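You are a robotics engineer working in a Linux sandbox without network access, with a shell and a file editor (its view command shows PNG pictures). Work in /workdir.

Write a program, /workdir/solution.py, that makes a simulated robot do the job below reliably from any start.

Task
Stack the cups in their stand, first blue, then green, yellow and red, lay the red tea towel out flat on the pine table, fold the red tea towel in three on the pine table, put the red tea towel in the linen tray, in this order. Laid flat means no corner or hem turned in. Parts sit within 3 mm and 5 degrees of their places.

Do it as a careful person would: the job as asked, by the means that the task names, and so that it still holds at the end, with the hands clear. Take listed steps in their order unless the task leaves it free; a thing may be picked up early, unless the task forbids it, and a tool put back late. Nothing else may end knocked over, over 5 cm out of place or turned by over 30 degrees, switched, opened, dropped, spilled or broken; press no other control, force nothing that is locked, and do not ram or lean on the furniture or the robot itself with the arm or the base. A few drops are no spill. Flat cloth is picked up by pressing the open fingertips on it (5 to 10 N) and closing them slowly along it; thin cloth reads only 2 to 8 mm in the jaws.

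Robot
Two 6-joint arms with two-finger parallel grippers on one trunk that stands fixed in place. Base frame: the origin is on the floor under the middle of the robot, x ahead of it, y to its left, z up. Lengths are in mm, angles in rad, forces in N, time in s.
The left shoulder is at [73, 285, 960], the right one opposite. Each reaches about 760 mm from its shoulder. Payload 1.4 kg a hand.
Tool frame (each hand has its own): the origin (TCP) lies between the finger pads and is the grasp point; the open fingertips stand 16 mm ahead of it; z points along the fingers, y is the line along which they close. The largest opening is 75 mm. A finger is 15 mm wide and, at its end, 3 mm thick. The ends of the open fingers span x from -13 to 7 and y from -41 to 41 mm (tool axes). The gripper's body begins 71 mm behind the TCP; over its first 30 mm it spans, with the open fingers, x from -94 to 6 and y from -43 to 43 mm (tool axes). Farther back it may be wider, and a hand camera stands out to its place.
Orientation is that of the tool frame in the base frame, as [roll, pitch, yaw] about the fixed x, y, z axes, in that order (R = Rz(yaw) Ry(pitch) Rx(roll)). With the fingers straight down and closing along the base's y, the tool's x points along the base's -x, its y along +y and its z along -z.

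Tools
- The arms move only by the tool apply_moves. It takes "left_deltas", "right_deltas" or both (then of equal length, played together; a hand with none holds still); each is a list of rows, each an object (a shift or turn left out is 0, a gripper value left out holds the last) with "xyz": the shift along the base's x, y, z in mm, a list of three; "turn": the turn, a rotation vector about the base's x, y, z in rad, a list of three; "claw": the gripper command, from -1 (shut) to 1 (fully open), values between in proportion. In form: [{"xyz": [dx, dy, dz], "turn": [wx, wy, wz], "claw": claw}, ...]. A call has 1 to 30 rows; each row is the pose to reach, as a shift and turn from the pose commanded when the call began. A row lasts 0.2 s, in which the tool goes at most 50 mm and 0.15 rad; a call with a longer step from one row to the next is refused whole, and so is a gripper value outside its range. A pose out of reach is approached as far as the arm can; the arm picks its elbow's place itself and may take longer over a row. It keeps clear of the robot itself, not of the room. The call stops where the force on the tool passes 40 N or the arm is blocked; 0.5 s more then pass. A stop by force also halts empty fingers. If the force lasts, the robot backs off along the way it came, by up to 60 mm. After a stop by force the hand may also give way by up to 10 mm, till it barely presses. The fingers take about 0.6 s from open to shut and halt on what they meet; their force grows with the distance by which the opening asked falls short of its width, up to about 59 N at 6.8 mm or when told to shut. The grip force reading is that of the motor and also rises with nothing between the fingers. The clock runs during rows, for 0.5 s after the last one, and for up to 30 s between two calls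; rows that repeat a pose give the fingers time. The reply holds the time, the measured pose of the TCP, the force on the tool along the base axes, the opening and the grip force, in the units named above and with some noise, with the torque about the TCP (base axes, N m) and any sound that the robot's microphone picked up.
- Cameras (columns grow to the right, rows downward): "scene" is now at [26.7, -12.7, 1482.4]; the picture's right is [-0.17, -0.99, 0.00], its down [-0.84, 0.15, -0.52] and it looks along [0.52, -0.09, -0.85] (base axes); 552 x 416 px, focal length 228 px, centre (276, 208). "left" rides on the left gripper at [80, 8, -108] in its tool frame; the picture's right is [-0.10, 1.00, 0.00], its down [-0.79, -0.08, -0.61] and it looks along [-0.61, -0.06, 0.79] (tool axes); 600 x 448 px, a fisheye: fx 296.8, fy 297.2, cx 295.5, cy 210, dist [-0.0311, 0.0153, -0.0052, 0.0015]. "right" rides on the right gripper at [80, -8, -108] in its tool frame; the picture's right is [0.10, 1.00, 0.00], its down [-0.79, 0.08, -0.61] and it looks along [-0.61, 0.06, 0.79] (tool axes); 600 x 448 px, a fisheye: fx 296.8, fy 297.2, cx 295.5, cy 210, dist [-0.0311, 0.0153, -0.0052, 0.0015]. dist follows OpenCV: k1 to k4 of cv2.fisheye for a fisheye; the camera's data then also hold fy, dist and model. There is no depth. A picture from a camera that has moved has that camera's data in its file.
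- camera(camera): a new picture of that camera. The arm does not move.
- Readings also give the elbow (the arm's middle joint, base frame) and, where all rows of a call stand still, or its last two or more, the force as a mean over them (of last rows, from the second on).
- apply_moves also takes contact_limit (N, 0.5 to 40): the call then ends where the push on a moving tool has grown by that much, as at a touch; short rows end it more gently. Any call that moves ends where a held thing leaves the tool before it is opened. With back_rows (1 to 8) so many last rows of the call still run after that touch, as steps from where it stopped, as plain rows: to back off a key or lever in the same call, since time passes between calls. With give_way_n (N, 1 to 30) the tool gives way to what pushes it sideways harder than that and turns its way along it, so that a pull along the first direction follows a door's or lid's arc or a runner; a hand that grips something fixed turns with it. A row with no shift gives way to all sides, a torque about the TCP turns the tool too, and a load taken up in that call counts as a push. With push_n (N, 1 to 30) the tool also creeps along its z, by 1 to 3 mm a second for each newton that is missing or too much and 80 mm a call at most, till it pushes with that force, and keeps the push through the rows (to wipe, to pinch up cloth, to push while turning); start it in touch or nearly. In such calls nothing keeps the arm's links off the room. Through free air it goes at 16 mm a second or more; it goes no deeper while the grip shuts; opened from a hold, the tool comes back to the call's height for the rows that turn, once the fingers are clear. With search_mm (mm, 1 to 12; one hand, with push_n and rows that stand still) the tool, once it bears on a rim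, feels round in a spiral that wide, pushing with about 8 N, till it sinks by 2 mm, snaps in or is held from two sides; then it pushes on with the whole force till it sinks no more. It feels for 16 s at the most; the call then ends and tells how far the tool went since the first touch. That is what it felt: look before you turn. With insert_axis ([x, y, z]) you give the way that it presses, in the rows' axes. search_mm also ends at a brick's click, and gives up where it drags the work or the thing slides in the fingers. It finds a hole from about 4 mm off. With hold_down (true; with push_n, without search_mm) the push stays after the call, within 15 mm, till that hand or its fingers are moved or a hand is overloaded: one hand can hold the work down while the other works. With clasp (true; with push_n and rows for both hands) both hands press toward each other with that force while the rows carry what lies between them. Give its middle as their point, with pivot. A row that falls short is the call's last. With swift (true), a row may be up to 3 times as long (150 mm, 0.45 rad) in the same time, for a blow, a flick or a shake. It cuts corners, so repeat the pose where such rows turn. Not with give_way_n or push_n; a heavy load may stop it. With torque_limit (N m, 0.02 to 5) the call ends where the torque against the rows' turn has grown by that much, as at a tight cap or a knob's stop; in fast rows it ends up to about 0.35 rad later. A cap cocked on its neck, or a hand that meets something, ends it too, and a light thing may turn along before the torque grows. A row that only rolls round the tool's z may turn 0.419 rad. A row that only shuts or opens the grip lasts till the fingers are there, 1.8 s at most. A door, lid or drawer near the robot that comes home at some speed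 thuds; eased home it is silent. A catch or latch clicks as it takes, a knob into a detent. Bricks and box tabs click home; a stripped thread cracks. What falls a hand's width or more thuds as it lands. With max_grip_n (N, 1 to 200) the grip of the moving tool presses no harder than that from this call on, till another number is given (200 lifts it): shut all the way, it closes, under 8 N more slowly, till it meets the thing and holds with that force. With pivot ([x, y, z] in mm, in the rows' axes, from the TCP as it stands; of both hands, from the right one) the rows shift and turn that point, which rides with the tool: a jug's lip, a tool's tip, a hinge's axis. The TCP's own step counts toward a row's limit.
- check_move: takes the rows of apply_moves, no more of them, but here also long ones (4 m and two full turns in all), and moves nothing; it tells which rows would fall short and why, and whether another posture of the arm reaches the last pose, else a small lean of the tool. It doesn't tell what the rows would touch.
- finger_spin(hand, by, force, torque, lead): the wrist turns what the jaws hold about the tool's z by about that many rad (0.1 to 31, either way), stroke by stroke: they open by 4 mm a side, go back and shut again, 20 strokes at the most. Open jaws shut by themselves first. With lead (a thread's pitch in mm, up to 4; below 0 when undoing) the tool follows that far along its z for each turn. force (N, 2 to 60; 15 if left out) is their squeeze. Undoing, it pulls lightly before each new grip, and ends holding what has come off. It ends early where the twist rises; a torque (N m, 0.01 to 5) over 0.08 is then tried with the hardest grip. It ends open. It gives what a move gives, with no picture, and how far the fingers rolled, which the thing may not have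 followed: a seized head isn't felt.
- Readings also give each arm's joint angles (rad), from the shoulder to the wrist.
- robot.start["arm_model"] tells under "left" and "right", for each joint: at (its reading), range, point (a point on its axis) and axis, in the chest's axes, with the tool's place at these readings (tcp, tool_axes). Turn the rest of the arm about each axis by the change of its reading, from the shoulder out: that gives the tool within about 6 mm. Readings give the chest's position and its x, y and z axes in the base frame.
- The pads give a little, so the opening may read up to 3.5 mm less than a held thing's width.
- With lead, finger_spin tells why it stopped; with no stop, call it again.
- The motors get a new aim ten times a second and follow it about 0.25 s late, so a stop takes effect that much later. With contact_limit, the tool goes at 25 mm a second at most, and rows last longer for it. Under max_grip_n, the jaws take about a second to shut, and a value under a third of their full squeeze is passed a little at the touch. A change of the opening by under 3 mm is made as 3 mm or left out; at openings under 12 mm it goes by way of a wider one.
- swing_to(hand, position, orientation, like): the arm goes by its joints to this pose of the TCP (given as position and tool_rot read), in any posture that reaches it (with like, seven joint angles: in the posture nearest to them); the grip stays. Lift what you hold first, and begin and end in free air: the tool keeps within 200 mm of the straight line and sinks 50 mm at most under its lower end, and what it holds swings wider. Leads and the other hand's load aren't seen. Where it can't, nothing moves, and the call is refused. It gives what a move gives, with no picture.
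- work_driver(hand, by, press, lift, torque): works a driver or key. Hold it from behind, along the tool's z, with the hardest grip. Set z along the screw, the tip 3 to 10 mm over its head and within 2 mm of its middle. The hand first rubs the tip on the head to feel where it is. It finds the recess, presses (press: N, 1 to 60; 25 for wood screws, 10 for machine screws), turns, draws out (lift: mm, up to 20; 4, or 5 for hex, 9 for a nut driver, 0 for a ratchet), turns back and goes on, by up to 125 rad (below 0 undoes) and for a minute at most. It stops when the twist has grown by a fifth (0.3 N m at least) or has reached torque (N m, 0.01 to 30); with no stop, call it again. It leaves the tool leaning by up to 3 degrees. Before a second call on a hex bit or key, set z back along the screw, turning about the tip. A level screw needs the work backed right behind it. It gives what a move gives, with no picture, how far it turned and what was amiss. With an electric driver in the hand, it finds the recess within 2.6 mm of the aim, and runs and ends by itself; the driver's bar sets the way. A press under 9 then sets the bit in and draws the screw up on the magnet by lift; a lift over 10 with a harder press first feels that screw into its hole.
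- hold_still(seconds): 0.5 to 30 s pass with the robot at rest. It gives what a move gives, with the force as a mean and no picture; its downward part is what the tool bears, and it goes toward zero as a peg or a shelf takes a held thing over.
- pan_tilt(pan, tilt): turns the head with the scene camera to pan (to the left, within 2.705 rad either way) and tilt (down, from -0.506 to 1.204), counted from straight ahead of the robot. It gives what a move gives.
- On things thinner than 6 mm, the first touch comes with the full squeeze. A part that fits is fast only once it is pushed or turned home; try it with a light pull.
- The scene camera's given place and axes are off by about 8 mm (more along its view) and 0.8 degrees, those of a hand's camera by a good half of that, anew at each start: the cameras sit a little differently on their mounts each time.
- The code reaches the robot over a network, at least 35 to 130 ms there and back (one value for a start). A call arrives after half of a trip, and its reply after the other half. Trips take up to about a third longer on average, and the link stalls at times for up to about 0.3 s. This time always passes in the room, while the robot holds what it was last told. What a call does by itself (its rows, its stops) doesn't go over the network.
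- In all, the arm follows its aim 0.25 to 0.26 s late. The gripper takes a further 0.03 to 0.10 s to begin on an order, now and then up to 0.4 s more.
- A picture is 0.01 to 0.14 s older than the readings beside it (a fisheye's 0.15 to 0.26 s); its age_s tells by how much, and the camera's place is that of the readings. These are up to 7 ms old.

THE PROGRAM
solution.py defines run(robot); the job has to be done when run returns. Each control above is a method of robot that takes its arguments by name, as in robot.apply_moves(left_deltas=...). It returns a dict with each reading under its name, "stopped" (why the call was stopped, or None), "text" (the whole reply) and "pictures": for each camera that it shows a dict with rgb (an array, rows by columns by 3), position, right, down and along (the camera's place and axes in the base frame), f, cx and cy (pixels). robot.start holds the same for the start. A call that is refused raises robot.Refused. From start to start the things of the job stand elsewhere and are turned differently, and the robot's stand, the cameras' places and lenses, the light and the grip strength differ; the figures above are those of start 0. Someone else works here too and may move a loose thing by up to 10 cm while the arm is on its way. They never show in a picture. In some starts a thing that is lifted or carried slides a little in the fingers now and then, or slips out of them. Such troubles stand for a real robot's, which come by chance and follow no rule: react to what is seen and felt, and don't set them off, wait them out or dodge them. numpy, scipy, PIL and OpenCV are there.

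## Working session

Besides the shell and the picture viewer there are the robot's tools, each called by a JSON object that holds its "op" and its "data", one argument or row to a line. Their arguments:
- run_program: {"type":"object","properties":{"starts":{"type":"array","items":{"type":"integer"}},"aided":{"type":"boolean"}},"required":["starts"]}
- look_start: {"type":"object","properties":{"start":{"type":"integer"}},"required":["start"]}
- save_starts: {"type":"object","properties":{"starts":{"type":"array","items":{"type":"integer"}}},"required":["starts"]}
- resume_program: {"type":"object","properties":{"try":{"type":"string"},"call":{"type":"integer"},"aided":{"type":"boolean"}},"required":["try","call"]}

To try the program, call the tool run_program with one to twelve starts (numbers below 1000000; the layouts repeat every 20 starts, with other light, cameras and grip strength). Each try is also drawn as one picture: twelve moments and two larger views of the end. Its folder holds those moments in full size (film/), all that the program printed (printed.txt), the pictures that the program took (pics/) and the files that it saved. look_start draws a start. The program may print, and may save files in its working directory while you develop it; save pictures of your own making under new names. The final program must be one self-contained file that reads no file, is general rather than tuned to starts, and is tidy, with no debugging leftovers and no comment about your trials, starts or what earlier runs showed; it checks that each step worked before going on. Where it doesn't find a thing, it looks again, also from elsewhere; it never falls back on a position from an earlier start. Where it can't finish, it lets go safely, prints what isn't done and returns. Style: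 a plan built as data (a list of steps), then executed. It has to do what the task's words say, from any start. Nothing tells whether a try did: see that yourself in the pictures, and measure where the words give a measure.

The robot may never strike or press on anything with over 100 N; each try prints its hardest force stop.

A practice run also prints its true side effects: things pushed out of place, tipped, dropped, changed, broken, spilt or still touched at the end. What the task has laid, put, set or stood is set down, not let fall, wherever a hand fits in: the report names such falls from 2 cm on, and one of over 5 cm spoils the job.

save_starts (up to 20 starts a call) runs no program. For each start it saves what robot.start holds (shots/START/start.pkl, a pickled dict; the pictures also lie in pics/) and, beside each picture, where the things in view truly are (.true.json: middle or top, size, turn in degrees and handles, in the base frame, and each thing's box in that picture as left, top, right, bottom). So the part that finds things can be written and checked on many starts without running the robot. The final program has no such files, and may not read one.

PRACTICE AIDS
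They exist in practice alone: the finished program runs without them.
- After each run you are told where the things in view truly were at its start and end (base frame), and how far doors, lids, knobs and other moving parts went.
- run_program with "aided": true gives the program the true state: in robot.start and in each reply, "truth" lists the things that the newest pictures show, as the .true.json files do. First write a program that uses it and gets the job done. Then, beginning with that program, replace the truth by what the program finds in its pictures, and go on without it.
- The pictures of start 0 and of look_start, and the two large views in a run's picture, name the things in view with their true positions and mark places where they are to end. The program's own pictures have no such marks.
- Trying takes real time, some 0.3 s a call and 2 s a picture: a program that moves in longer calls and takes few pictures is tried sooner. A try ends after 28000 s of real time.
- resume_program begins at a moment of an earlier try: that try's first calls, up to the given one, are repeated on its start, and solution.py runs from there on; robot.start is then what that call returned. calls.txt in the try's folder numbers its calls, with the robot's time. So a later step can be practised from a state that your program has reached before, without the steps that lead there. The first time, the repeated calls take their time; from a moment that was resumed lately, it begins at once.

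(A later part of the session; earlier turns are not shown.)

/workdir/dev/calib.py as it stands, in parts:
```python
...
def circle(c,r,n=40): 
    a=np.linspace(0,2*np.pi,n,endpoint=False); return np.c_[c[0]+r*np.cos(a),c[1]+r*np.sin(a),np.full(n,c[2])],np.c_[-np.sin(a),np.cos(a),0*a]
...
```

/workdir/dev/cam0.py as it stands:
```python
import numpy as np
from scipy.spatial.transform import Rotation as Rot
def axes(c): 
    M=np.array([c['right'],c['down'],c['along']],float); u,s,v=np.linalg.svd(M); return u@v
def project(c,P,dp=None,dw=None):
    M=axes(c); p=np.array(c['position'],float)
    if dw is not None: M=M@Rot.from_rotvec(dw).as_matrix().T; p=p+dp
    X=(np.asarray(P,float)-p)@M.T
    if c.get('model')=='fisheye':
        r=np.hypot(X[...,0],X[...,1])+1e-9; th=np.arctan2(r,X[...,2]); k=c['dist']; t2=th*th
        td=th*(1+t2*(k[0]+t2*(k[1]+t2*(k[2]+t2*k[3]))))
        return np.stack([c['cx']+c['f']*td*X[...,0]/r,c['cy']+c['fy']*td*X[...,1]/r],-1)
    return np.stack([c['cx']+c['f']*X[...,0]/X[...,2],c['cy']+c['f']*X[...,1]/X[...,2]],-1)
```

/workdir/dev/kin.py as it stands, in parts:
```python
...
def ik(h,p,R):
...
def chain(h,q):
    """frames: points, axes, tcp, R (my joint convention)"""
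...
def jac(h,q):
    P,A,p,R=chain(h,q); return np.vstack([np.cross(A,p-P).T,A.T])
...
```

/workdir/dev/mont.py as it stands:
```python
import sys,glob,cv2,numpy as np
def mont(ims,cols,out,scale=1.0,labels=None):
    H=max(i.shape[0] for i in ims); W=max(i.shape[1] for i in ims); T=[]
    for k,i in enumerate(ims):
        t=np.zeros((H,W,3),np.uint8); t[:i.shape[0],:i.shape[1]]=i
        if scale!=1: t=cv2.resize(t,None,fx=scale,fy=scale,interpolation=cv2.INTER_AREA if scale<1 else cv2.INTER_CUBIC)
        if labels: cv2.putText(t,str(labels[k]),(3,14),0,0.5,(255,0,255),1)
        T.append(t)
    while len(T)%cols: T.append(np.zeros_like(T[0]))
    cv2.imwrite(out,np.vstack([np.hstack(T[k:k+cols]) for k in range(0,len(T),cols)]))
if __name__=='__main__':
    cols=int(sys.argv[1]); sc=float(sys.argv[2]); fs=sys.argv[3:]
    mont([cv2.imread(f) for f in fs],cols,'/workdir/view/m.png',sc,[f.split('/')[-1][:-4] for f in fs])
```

View /workdir/view/m.png

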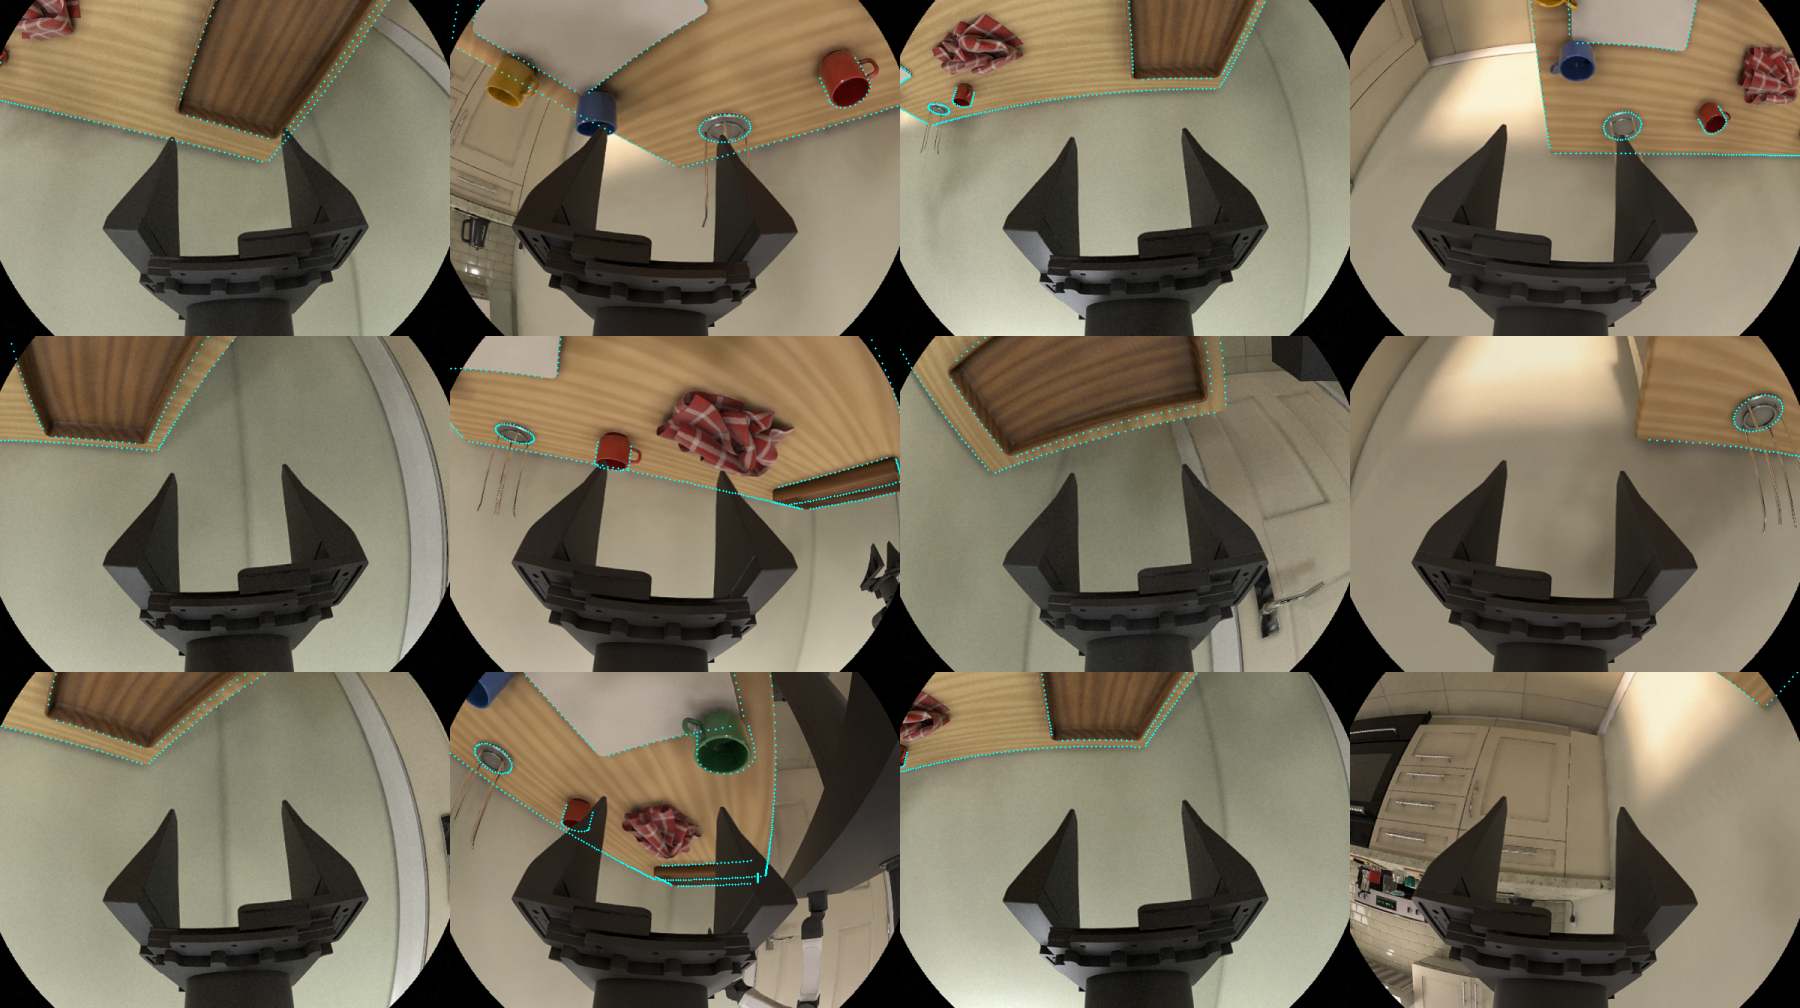

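```bash
cd /workdir && for r in 005_start4 005_start12; do python3 dev/calib.py runs/$r; done; python3 dev/calib.py runs/003_start2 v; cat > dev/jointfit.py <<'EOF'
import sys; sys.path.insert(0,'/workdir/dev')
from cam0 import *
import kin, pickle
from scipy.optimize import least_squares
np.set_printoptions(precision=2,suppress=True,linewidth=200)
def grav(h,q):
    P,A,p,R=kin.chain(h,q); W=P[4]
    ms=[((P[1]+P[2])/2,1.4,1),((P[2]+P[3])/2,1.0,2),((P[3]+W)/2,0.45,3),(W+20*R[:,2],0.4,4),(W+80*R[:,2]+10*R[:,0],0.6,5)]
    return np.array([sum(np.cross(c-P[j],[0,0,-9.81e-3*m])@A[j] for c,m,k in ms if k>=j) for j in range(6)])
for run in sys.argv[1:]:
  F=pickle.load(open(f'runs/{run}/fits.pkl','rb'))
  try: M={m[1]['clock']:m[0] for m in pickle.load(open(f'runs/{run}/moves.pkl','rb'))}
  except: M=None
  for h in ('left','right'):
    G=[f for f in F if f['h']==h and f['score']>60 and np.abs(f['x'][3:]).max()<0.09]
    if len(G)<5: continue
    for f in G:
        f['p']=np.array(f['state'][h+'_position']); f['R']=Rot.from_euler('xyz',f['state'][h+'_tool_rot']).as_matrix(); f['q']=kin.ik(h,f['p'],f['R'])
        f['J']=kin.jac(h,f['q']); f['g']=grav(h,f['q']); k=np.abs(f['rr'])<1.2
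        for key in ('P','tg','n'): f[key]=f[key][k]
        f['s']=np.clip((kin.ik(h,*M[f['state']['clock']][h])-f['q'])/0.004,-1,1) if M else np.zeros(6)
    def pose(f,x):
        dq=np.radians(x[:6]+x[12:18]*f['g']+x[18:24]*f['s']+x[24:30]*np.tanh(f['g']/0.1)); tw=f['J']@dq
        w=tw[3:]+f['R']@np.radians(x[9:12]); dp=tw[:3]+np.cross(tw[3:],f['cam']['position']-f['p'])+f['R']@x[6:9]
        return dp,w
    for name,use in (('offs+mount',[0,0,0]),('+sag',[1,0,0]),('+sag+dir',[1,1,0]),('all',[1,1,1])):
        sd=np.r_[[2]*6,[4]*3,[.5]*3,[.3*use[0]+1e-4]*6,[.5*use[1]+1e-4]*6,[.5*use[2]+1e-4]*6]
        fun=lambda x:np.concatenate([((project(f['cam'],f['P'],*pose(f,x*sd))-f['tg'])*f['n']).sum(1)*0.3 for f in G]+[x])
        r=least_squares(fun,np.zeros(30),loss='soft_l1',f_scale=0.5); x=r.x*sd
        print(run,h,len(G),name,'rms px %.2f'%(np.median(np.abs(r.fun[:-30]))/0.3*1.48))
        if name in('offs+mount','all'): print('   off',x[:6],'mount',x[6:12]); 
        if name=='all': print('   sag',x[12:18],'dir',x[18:24],'gsign',x[24:])
EOF
python3 dev/jointfit.py 005_start4 005_start7 005_start12 003_start2
```

```text
l 132/218 tcp [-2.5  2.6  1. ] w [-0.4 -2.3 -0.7] wtool [-0.8 -1.2  2. ] sd 1.7 q [-31.  21. 109.   7. -27.  26.]
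l 119/220 tcp [-2.2  3.3  1.2] w [-0.5 -2.6 -0.8] wtool [-0.8 -1.   2.4] sd 1.5 q [-33.  31. 103.   2. -37.  31.]
l 119/220 tcp [-1.4  4.   1. ] w [-0.6 -2.5 -0.9] wtool [-0.6 -1.1  2.4] sd 1.5 q [-33.  31. 103.   2. -36.  31.]
l  84/121 tcp [-3.2 -0.7 11.7] w [-3.1 -4.1 -0.3] wtool [-0.6 -5.1  0.4] sd 3.6 q [-37.  62.  27.  89.  -1.   7.]
l  79/105 tcp [-10.5   5.8  -3.4] w [-0.2 -0.5 -0.9] wtool [ 0.  -0.5  1. ] sd 4.0 q [-37.  45.  72.  52.  -1.   7.]
r  67/ 91 tcp [-6.6  0.6 -1.7] w [-3.6 -0.1  3. ] wtool [ 2.2  0.9 -4. ] sd 3.8 q [13. 10. 92. 57.  1. -3.]
r  43/ 60 tcp [-6.6 -4.2 -1.1] w [-2.9 -0.3  3.3] wtool [ 1.5  0.6 -4.1] sd 8.5 q [14. 33. 66. 61.  1. -3.]
r  32/ 44 tcp [ 2.5  3.1 -6.1] w [-5.4  1.3  2.5] wtool [ 1.2  2.8 -5.2] sd 10.4 q [ 14.   2. 125.   4.   2.  -2.]
r  51/ 64 tcp [-1.7 -5.9 -2. ] w [-4.4  1.1  4.2] wtool [-0.6  2.4 -5.7] sd 4.1 q [ 13.  -6. 141.  -5.   3.  -3.]
r  60/ 83 tcp [-2.9 -1.9 -5.6] w [-4.6  0.1  1.8] wtool [ 1.3  1.4 -4.5] sd 1.0 q [ 13.   2. 147. -20.   3.  -3.]
r  61/ 83 tcp [-4.5 -3.3 -3.8] w [-3.7  0.2  2.7] wtool [ 1.6  1.3 -4.1] sd 1.9 q [ 14.  10. 119.  20.   2.  -3.]
r  41/ 55 tcp [-7.8 -5.9 -5.1] w [-3.9 -0.6  3.1] wtool [ 0.2  0.6 -5. ] sd 7.1 q [ 13. -12. 134.   8.   3.  -3.]
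r  98/138 tcp [-3.4 -8.  -5.6] w [-0.9 -0.9  4.7] wtool [ 1.  -0.5 -4.7] sd 1.4 q [ 14.  21. 116.  42.   0.  -6.]
r  93/132 tcp [-2.8 -6.1 -6.1] w [-3.4 -0.4  3.7] wtool [ 0.3  0.7 -5. ] sd 1.3 q [ 13. -14. 160.  -5.   4.  -6.]
r  86/135 tcp [-2.7 -6.4 -4. ] w [ 0.3 -0.7  4.2] wtool [ 1.7 -0.7 -3.8] sd 1.6 q [15. 45. 87. 73. -2. -5.]
r  46/116 tcp [32.8 -5.4  4.4] w [ 4.4 -0.9  0. ] wtool [-3.   3.4 -0.4] sd 2.7 q [  2.  22. 120.  43.   5.  62.]
005_start4 left 19 offs+mount rms px 1.66
   off [ 0.7   1.01 -0.33  0.56 -1.12 -1.63] mount [ -1.53 -11.99  -9.62  -1.42  -0.12   0.03]
005_start4 left 19 +sag rms px 1.59
005_start4 left 19 +sag+dir rms px 1.47
005_start4 left 19 all rms px 1.48
   off [ 0.45  1.15 -1.41  0.75 -1.03 -1.54] mount [ 0.91 -9.27 -7.73 -1.18 -0.28  0.02]
   sag [-0.   -0.    0.13  0.05  0.19  0.  ] dir [-0.44 -0.04 -0.15 -0.06 -0.03 -0.16] gsign [-0.    0.05 -0.05  0.    0.1   0.04]
005_start4 right 20 offs+mount rms px 0.76
   off [ 0.24  0.44 -0.03 -0.51 -0.51  2.56] mount [ -2.7   -1.22 -10.55   0.24   0.02   0.11]
005_start4 right 20 +sag rms px 0.67
005_start4 right 20 +sag+dir rms px 0.66
005_start4 right 20 all rms px 0.69
   off [ 0.07  0.09 -0.07 -0.56 -0.49  2.44] mount [-2.16 -0.69 -9.    0.13  0.22  0.09]
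   sag [-0.    0.02 -0.02  0.17 -0.11 -0.  ] dir [-0.17 -0.01 -0.05 -0.05 -0.05 -0.08] gsign [-0.    0.01 -0.    0.08 -0.21 -0.  ]
005_start7 left 21 offs+mount rms px 1.16
   off [ 0.17  0.98  0.02 -1.26 -1.26 -0.23] mount [  2.89  -8.38 -15.5   -0.67  -0.22   0.04]
005_start7 left 21 +sag rms px 1.14
005_start7 left 21 +sag+dir rms px 1.15
005_start7 left 21 all rms px 1.17
   off [ 0.26 -0.01  1.16 -1.38 -1.32 -0.08] mount [  2.02  -8.07 -12.97  -0.56  -0.12   0.05]
   sag [ 0.    0.02 -0.12  0.16 -0.17  0.  ] dir [-0.12 -0.   -0.04 -0.03 -0.12 -0.09] gsign [ 0.   -0.    0.05  0.13  0.25  0.01]
005_start7 right 21 offs+mount rms px 1.30
   off [ 0.07  0.92 -1.1   0.34  0.   -0.06] mount [-0.68  6.98 -3.72  0.09  0.27 -0.06]
005_start7 right 21 +sag rms px 1.22
005_start7 right 21 +sag+dir rms px 1.15
005_start7 right 21 all rms px 1.14
   off [ 0.01 -0.04 -1.21  0.44  0.07 -0.09] mount [-1.11  7.51  0.54  0.12  0.23 -0.06]
   sag [ 0.    0.04  0.08  0.32 -0.15  0.  ] dir [-0.25 -0.06 -0.04 -0.07 -0.07 -0.21] gsign [ 0.   -0.   -0.05  0.11  0.17  0.07]
005_start12 left 14 offs+mount rms px 1.46
   off [ 0.79  1.17 -0.35  0.57 -1.72  5.16] mount [-11.56  -6.26  -5.61  -0.78   1.34   0.19]
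005_start12 left 14 +sag rms px 1.46
005_start12 left 14 +sag+dir rms px 1.13
005_start12 left 14 all rms px 1.09
   off [ 0.55  2.19  5.1   1.76 -1.55  5.21] mount [-6.41 -6.82  0.08 -0.67  0.9   0.18]
   sag [-0.   -0.06 -1.41  2.21 -2.82  0.  ] dir [-0.27 -0.03 -0.07 -0.1  -0.15 -0.05] gsign [-0.    0.06  0.06 -0.88  0.51  0.02]
005_start12 right 22 offs+mount rms px 1.09
   off [ 0.02  0.55 -0.44 -1.03  0.57 -0.04] mount [ 0.23 -0.42 -9.33 -0.16 -0.6  -0.01]
005_start12 right 22 +sag rms px 0.90
005_start12 right 22 +sag+dir rms px 0.75
005_start12 right 22 all rms px 0.73
   off [-0.29 -0.62  0.   -1.52  0.78 -0.29] mount [-1.14 -0.   -8.17 -0.2  -0.6  -0.03]
   sag [ 0.    0.09  0.07  0.04 -0.31 -0.  ] dir [-0.23 -0.02 -0.    0.02 -0.1  -0.06] gsign [ 0.   -0.03  0.    0.13  0.11 -0.01]
003_start2 left 5 offs+mount rms px 1.03
   off [-1.74 -0.99  4.2  -5.94  0.01  0.17] mount [  3.76   8.5  -14.12  -1.26   0.48  -0.07]
003_start2 left 5 +sag rms px 1.07
003_start2 left 5 +sag+dir rms px 1.07
003_start2 left 5 all rms px 0.86
   off [ 3.19  0.07  0.27 -0.5  -0.14  3.78] mount [ 14.68 -29.62  15.88   0.46  -0.15   0.18]
   sag [-0.   -0.04 -0.98 -1.36 -0.12  0.  ] dir [ 0. -0.  0.  0. -0. -0.] gsign [-0.    0.    0.02  6.46 -1.43  0.01]
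003_start2 right 5 offs+mount rms px 1.13
   off [ 0.51  0.91 -0.46  1.59 -0.75 -3.92] mount [ 1.34 -2.27  0.04  0.25 -1.06 -0.  ]
003_start2 right 5 +sag rms px 0.91
003_start2 right 5 +sag+dir rms px 0.91
003_start2 right 5 all rms px 0.88
   off [-0.1  -0.66 -0.14  0.18 -0.71 -4.49] mount [ 4.23  0.53  3.5   0.05  0.28 -0.09]
   sag [ 0.    0.03  0.07  0.63 -0.01 -0.  ] dir [-0.  0. -0.  0.  0. -0.] gsign [-0.   -0.03 -0.01  0.07 -1.   -0.01]
```

{"op": "save_starts", "data": {
  "starts": [20,21,22,23,24,25,26,27,28,29,30,31,32,33,34,35,36,37,38,39]
}}

```text
shots/20: start.pkl, pics/000_scene.true.json, pics/000_right.true.json, pics/000_left.true.json
shots/21: start.pkl, pics/000_scene.true.json, pics/000_right.true.json, pics/000_left.true.json
shots/22: start.pkl, pics/000_scene.true.json, pics/000_right.true.json, pics/000_left.true.json
shots/23: start.pkl, pics/000_scene.true.json, pics/000_right.true.json, pics/000_left.true.json
shots/24: start.pkl, pics/000_scene.true.json, pics/000_right.true.json, pics/000_left.true.json
shots/25: start.pkl, pics/000_scene.true.json, pics/000_right.true.json, pics/000_left.true.json
shots/26: start.pkl, pics/000_scene.true.json, pics/000_right.true.json, pics/000_left.true.json
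shots/27: start.pkl, pics/000_scene.true.json, pics/000_right.true.json, pics/000_left.true.json
shots/28: start.pkl, pics/000_scene.true.json, pics/000_right.true.json, pics/000_left.true.json
shots/29: start.pkl, pics/000_scene.true.json, pics/000_right.true.json, pics/000_left.true.json
shots/30: start.pkl, pics/000_scene.true.json, pics/000_right.true.json, pics/000_left.true.json
shots/31: start.pkl, pics/000_scene.true.json, pics/000_right.true.json, pics/000_left.true.json
shots/32: start.pkl, pics/000_scene.true.json, pics/000_right.true.json, pics/000_left.true.json
shots/33: start.pkl, pics/000_scene.true.json, pics/000_right.true.json, pics/000_left.true.json
shots/34: start.pkl, pics/000_scene.true.json, pics/000_right.true.json, pics/000_left.true.json
shots/35: start.pkl, pics/000_scene.true.json, pics/000_right.true.json, pics/000_left.true.json
shots/36: start.pkl, pics/000_scene.true.json, pics/000_right.true.json, pics/000_left.true.json
shots/37: start.pkl, pics/000_scene.true.json, pics/000_right.true.json, pics/000_left.true.json
shots/38: start.pkl, pics/000_scene.true.json, pics/000_right.true.json, pics/000_left.true.json
shots/39: start.pkl, pics/000_scene.true.json, pics/000_right.true.json, pics/000_left.true.json
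```

{"op": "save_starts", "data": {
  "starts": [40,41,42,43,44,45,46,47,48,49,50,51,52,53,54,55,56,57,58,59]
}}

```text
shots/40: start.pkl, pics/000_scene.true.json, pics/000_right.true.json, pics/000_left.true.json
shots/41: start.pkl, pics/000_scene.true.json, pics/000_right.true.json, pics/000_left.true.json
shots/42: start.pkl, pics/000_scene.true.json, pics/000_right.true.json, pics/000_left.true.json
shots/43: start.pkl, pics/000_scene.true.json, pics/000_right.true.json, pics/000_left.true.json
shots/44: start.pkl, pics/000_scene.true.json, pics/000_right.true.json, pics/000_left.true.json
shots/45: start.pkl, pics/000_scene.true.json, pics/000_right.true.json, pics/000_left.true.json
shots/46: start.pkl, pics/000_scene.true.json, pics/000_right.true.json, pics/000_left.true.json
shots/47: start.pkl, pics/000_scene.true.json, pics/000_right.true.json, pics/000_left.true.json
shots/48: start.pkl, pics/000_scene.true.json, pics/000_right.true.json, pics/000_left.true.json
shots/49: start.pkl, pics/000_scene.true.json, pics/000_right.true.json, pics/000_left.true.json
shots/50: start.pkl, pics/000_scene.true.json, pics/000_right.true.json, pics/000_left.true.json
shots/51: start.pkl, pics/000_scene.true.json, pics/000_right.true.json, pics/000_left.true.json
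shots/52: start.pkl, pics/000_scene.true.json, pics/000_right.true.json, pics/000_left.true.json
shots/53: start.pkl, pics/000_scene.true.json, pics/000_right.true.json, pics/000_left.true.json
shots/54: start.pkl, pics/000_scene.true.json, pics/000_right.true.json, pics/000_left.true.json
shots/55: start.pkl, pics/000_scene.true.json, pics/000_right.true.json, pics/000_left.true.json
shots/56: start.pkl, pics/000_scene.true.json, pics/000_right.true.json, pics/000_left.true.json
shots/57: start.pkl, pics/000_scene.true.json, pics/000_right.true.json, pics/000_left.true.json
shots/58: start.pkl, pics/000_scene.true.json, pics/000_right.true.json, pics/000_left.true.json
shots/59: start.pkl, pics/000_scene.true.json, pics/000_right.true.json, pics/000_left.true.json
```

```bash
cd /workdir && python3 -c "
import sys; sys.path.insert(0,'dev')
import pickle, numpy as np, cv2
from mont import mont
S=[pickle.load(open(f'shots/{i}/start.pkl','rb')) for i in range(60)]
ims=[];lab=[]
for c in ('scene','left','right'):
    M=np.array([np.median(s['pictures'][c]['rgb'][60:300,150:450].reshape(-1,3),0) for s in S]); L=np.log(M); f=np.c_[L[:,1],(L[:,0]-L[:,2])*2,(L[:,1]-(L[:,0]+L[:,2])/2)*4]
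    d=np.abs(f-np.median(f,0)).max(1); k=np.argsort(-d)[:6]; print(c,[(i,round(d[i],2)) for i in k])
    for i in k: ims.append(S[i]['pictures'][c]['rgb'][...,::-1]); lab.append(f'{i} {c}')
    print(set((s['pictures'][c]['f'],s['pictures'][c]['cx']) for s in S) if c!='scene' else (min(s['pictures'][c]['f'] for s in S),max(s['pictures'][c]['f'] for s in S)))
mont(ims,6,'view/m.png',0.5,lab)
"

```

```text
scene [(np.int64(47), np.float64(0.71)), (np.int64(33), np.float64(0.57)), (np.int64(41), np.float64(0.48)), (np.int64(24), np.float64(0.47)), (np.int64(29), np.float64(0.44)), (np.int64(0), np.float64(0.42))]
(206.4, 286.9)
left [(np.int64(51), np.float64(0.69)), (np.int64(33), np.float64(0.44)), (np.int64(53), np.float64(0.43)), (np.int64(59), np.float64(0.42)), (np.int64(13), np.float64(0.38)), (np.int64(19), np.float64(0.27))]
{(296.8, 295.5)}
right [(np.int64(5), np.float64(1.36)), (np.int64(3), np.float64(0.75)), (np.int64(31), np.float64(0.53)), (np.int64(48), np.float64(0.51)), (np.int64(57), np.float64(0.49)), (np.int64(4), np.float64(0.48))]
{(296.8, 295.5)}
```

View /workdir/view/m.png

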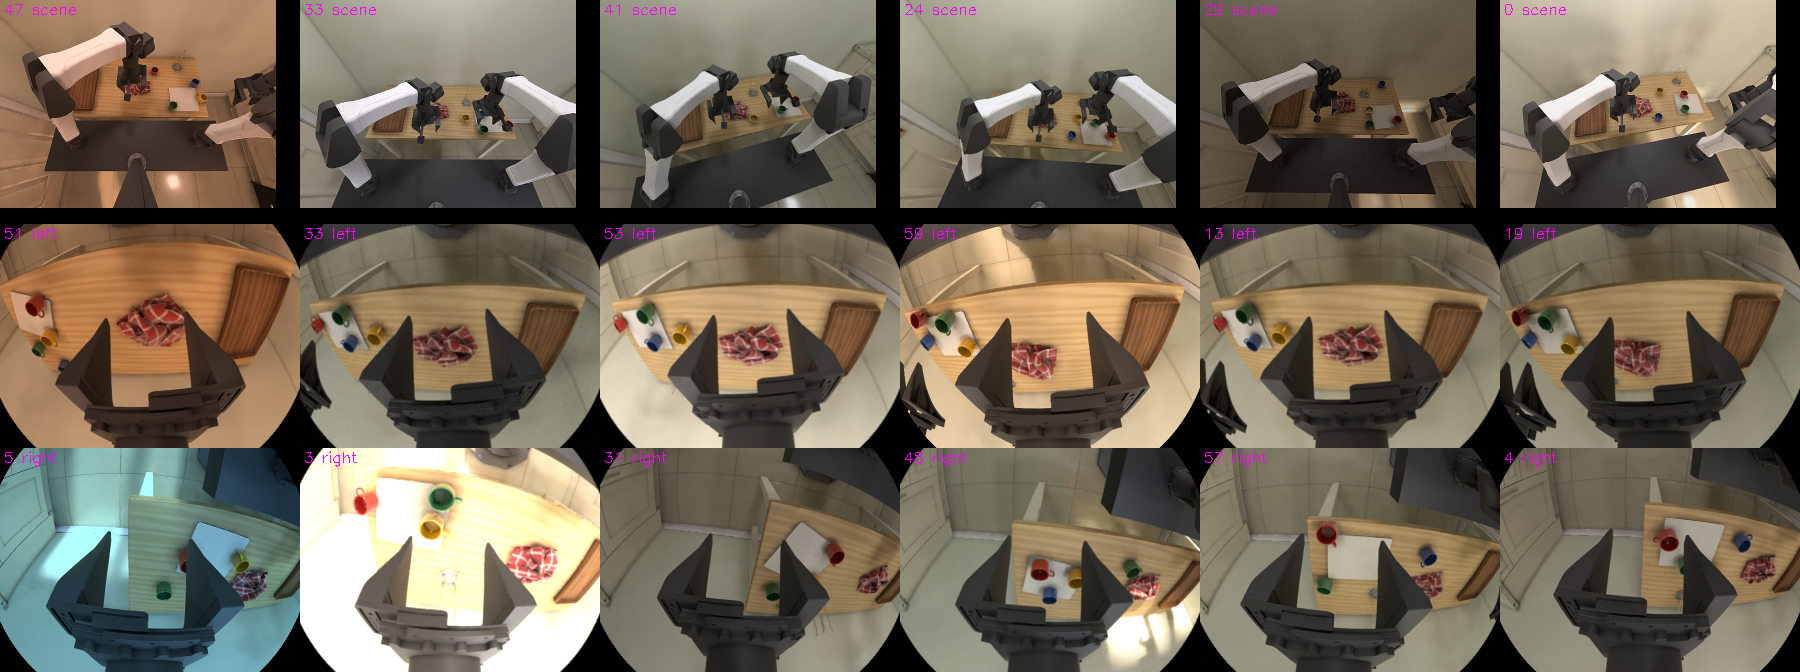

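```bash
cd /workdir && python3 -c "
import sys; sys.path.insert(0,'dev')
import pickle, numpy as np, cv2
from mont import mont
from cam0 import *
S=[pickle.load(open(f'shots/{i}/start.pkl','rb')) for i in range(60)]
out=[]
for h in ('left','right'):
    A=[]
    for s in S:
        g=s['pictures'][h]['rgb'].astype(float).max(2); ref=np.median(g[60:300,150:450]); dk=np.median(g[385:400,250:350])
        A.append(g<(ref*0.35+dk*0.65))
    m=(np.mean(A,0)*255).astype(np.uint8); im=cv2.cvtColor(m,cv2.COLOR_GRAY2BGR)
    im=cv2.resize(im,None,fx=2,fy=2)
    s=S[0]; R=Rot.from_euler('xyz',s[h+'_tool_rot']).as_matrix(); p=np.array(s[h+'_position']); c=s['pictures'][h]
    for v in ([7,37.5,16],[7,-37.5,16],[-13,37.5,16],[-13,-37.5,16],[0,37.5,0],[0,-37.5,0],[0,0,0]):
        u=project(c,p+R@v); print(h,v,u.round(1)); cv2.circle(im,tuple(np.round(u*2+.5).astype(int)),2,(0,0,255),-1)
    out.append(im[300:896,180:1020])
    print([ (Rot.from_euler('xyz',s[h+'_tool_rot']).as_matrix().T@(s['pictures'][h]['position']-np.array(s[h+'_position']))).round(1) for s in S[:6]])
    print([ (Rot.from_euler('xyz',s[h+'_tool_rot']).as_matrix().T@(s['pictures'][h]['along'])).round(3) for s in S[:6]])
mont(out,2,'view/m.png')
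"

```

```text
left [7, 37.5, 16] [371.5 168.5]
left [7, -37.5, 16] [220.2 181.4]
left [-13, 37.5, 16] [369.7 201.5]
left [-13, -37.5, 16] [229.2 212.6]
left [0, 37.5, 0] [378.  199.3]
left [0, -37.5, 0] [217.  212.2]
left [0, 0, 0] [296.3 205.7]
[array([  80.3,    7.4, -106.9]), array([  80.3,    7.8, -106.7]), array([  80.1,    7.4, -107.1]), array([  79.5,    8.3, -106.7]), array([  79.3,    7.9, -107.1]), array([  79.6,    8. , -106.6])]
[array([-0.61 , -0.059,  0.79 ]), array([-0.609, -0.06 ,  0.791]), array([-0.61 , -0.059,  0.79 ]), array([-0.609, -0.061,  0.791]), array([-0.608, -0.06 ,  0.792]), array([-0.609, -0.06 ,  0.791])]
right [7, 37.5, 16] [370.3 179.2]
right [7, -37.5, 16] [219.8 166.6]
right [-13, 37.5, 16] [361.6 210.5]
right [-13, -37.5, 16] [221.6 199.6]
right [0, 37.5, 0] [373.6 209.6]
right [0, -37.5, 0] [213.4 197.1]
right [0, 0, 0] [294.7 203.3]
[array([  79.7,   -7.5, -108.2]), array([  79.9,   -7.7, -108.3]), array([  80.3,   -7.8, -108.2]), array([  79.8,   -8.1, -108.2]), array([  80.2,   -8.1, -107.9]), array([  80.1,   -8.2, -108.6])]
[array([-0.61,  0.06,  0.79]), array([-0.609,  0.061,  0.791]), array([-0.61 ,  0.061,  0.79 ]), array([-0.61 ,  0.059,  0.79 ]), array([-0.608,  0.059,  0.792]), array([-0.608,  0.059,  0.792])]
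```

View /workdir/view/m.png

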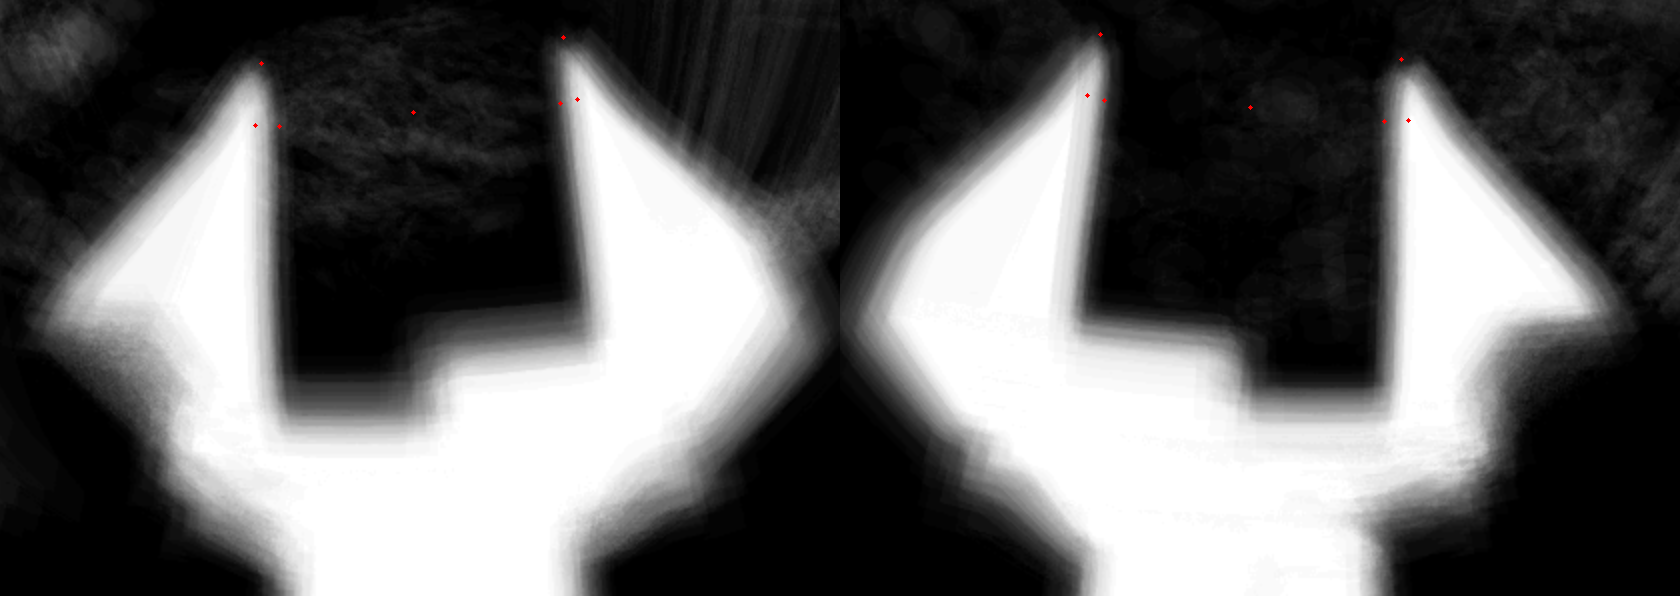

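```bash
cd /workdir && cat > /tmp/t.py <<'EOF'
import sys; sys.path.insert(0,'/workdir/dev')
from calib import *
L=pickle.load(open('runs/005_start7/log.pkl','rb')); F=pickle.load(open('runs/005_start7/fits.pkl','rb'))
L=[r for r in L if 'scene' not in r['pictures']]
ims=[]
def get(r):
    h=list(r['pictures'])[0]; c=r['pictures'][h]
    return c,[f for f in F if f['h']==h and np.allclose(f['cam']['position'],c['position'])][0]
for k,pts in ((9,[(440,10),(330,310),(215,120),(490,250)]),(6,[(370,135),(90,110),(440,40)]),(1,[(365,170),(300,220),(190,120),(520,100)]),(5,[(85,130)])):
    c,f=get(L[k]); U=project(c,f['all'],f['x'][:3],f['x'][3:])
    for x,y in pts:
        w=45; im=cv2.copyMakeBorder(c['rgb'][...,::-1],w,w,w,w,0)[y:y+2*w,x:x+2*w]; im=cv2.resize(im,None,fx=5,fy=5,interpolation=cv2.INTER_CUBIC)
        for u in (U-[x-w,y-w]+.5)*5-.5: cv2.circle(im,tuple(np.round(u).astype(int)),1,(255,255,0),-1)
        ims.append(im)
mont(ims,4,'view/m.png')
EOF
python3 /tmp/t.py
```

```text
(no output)
```

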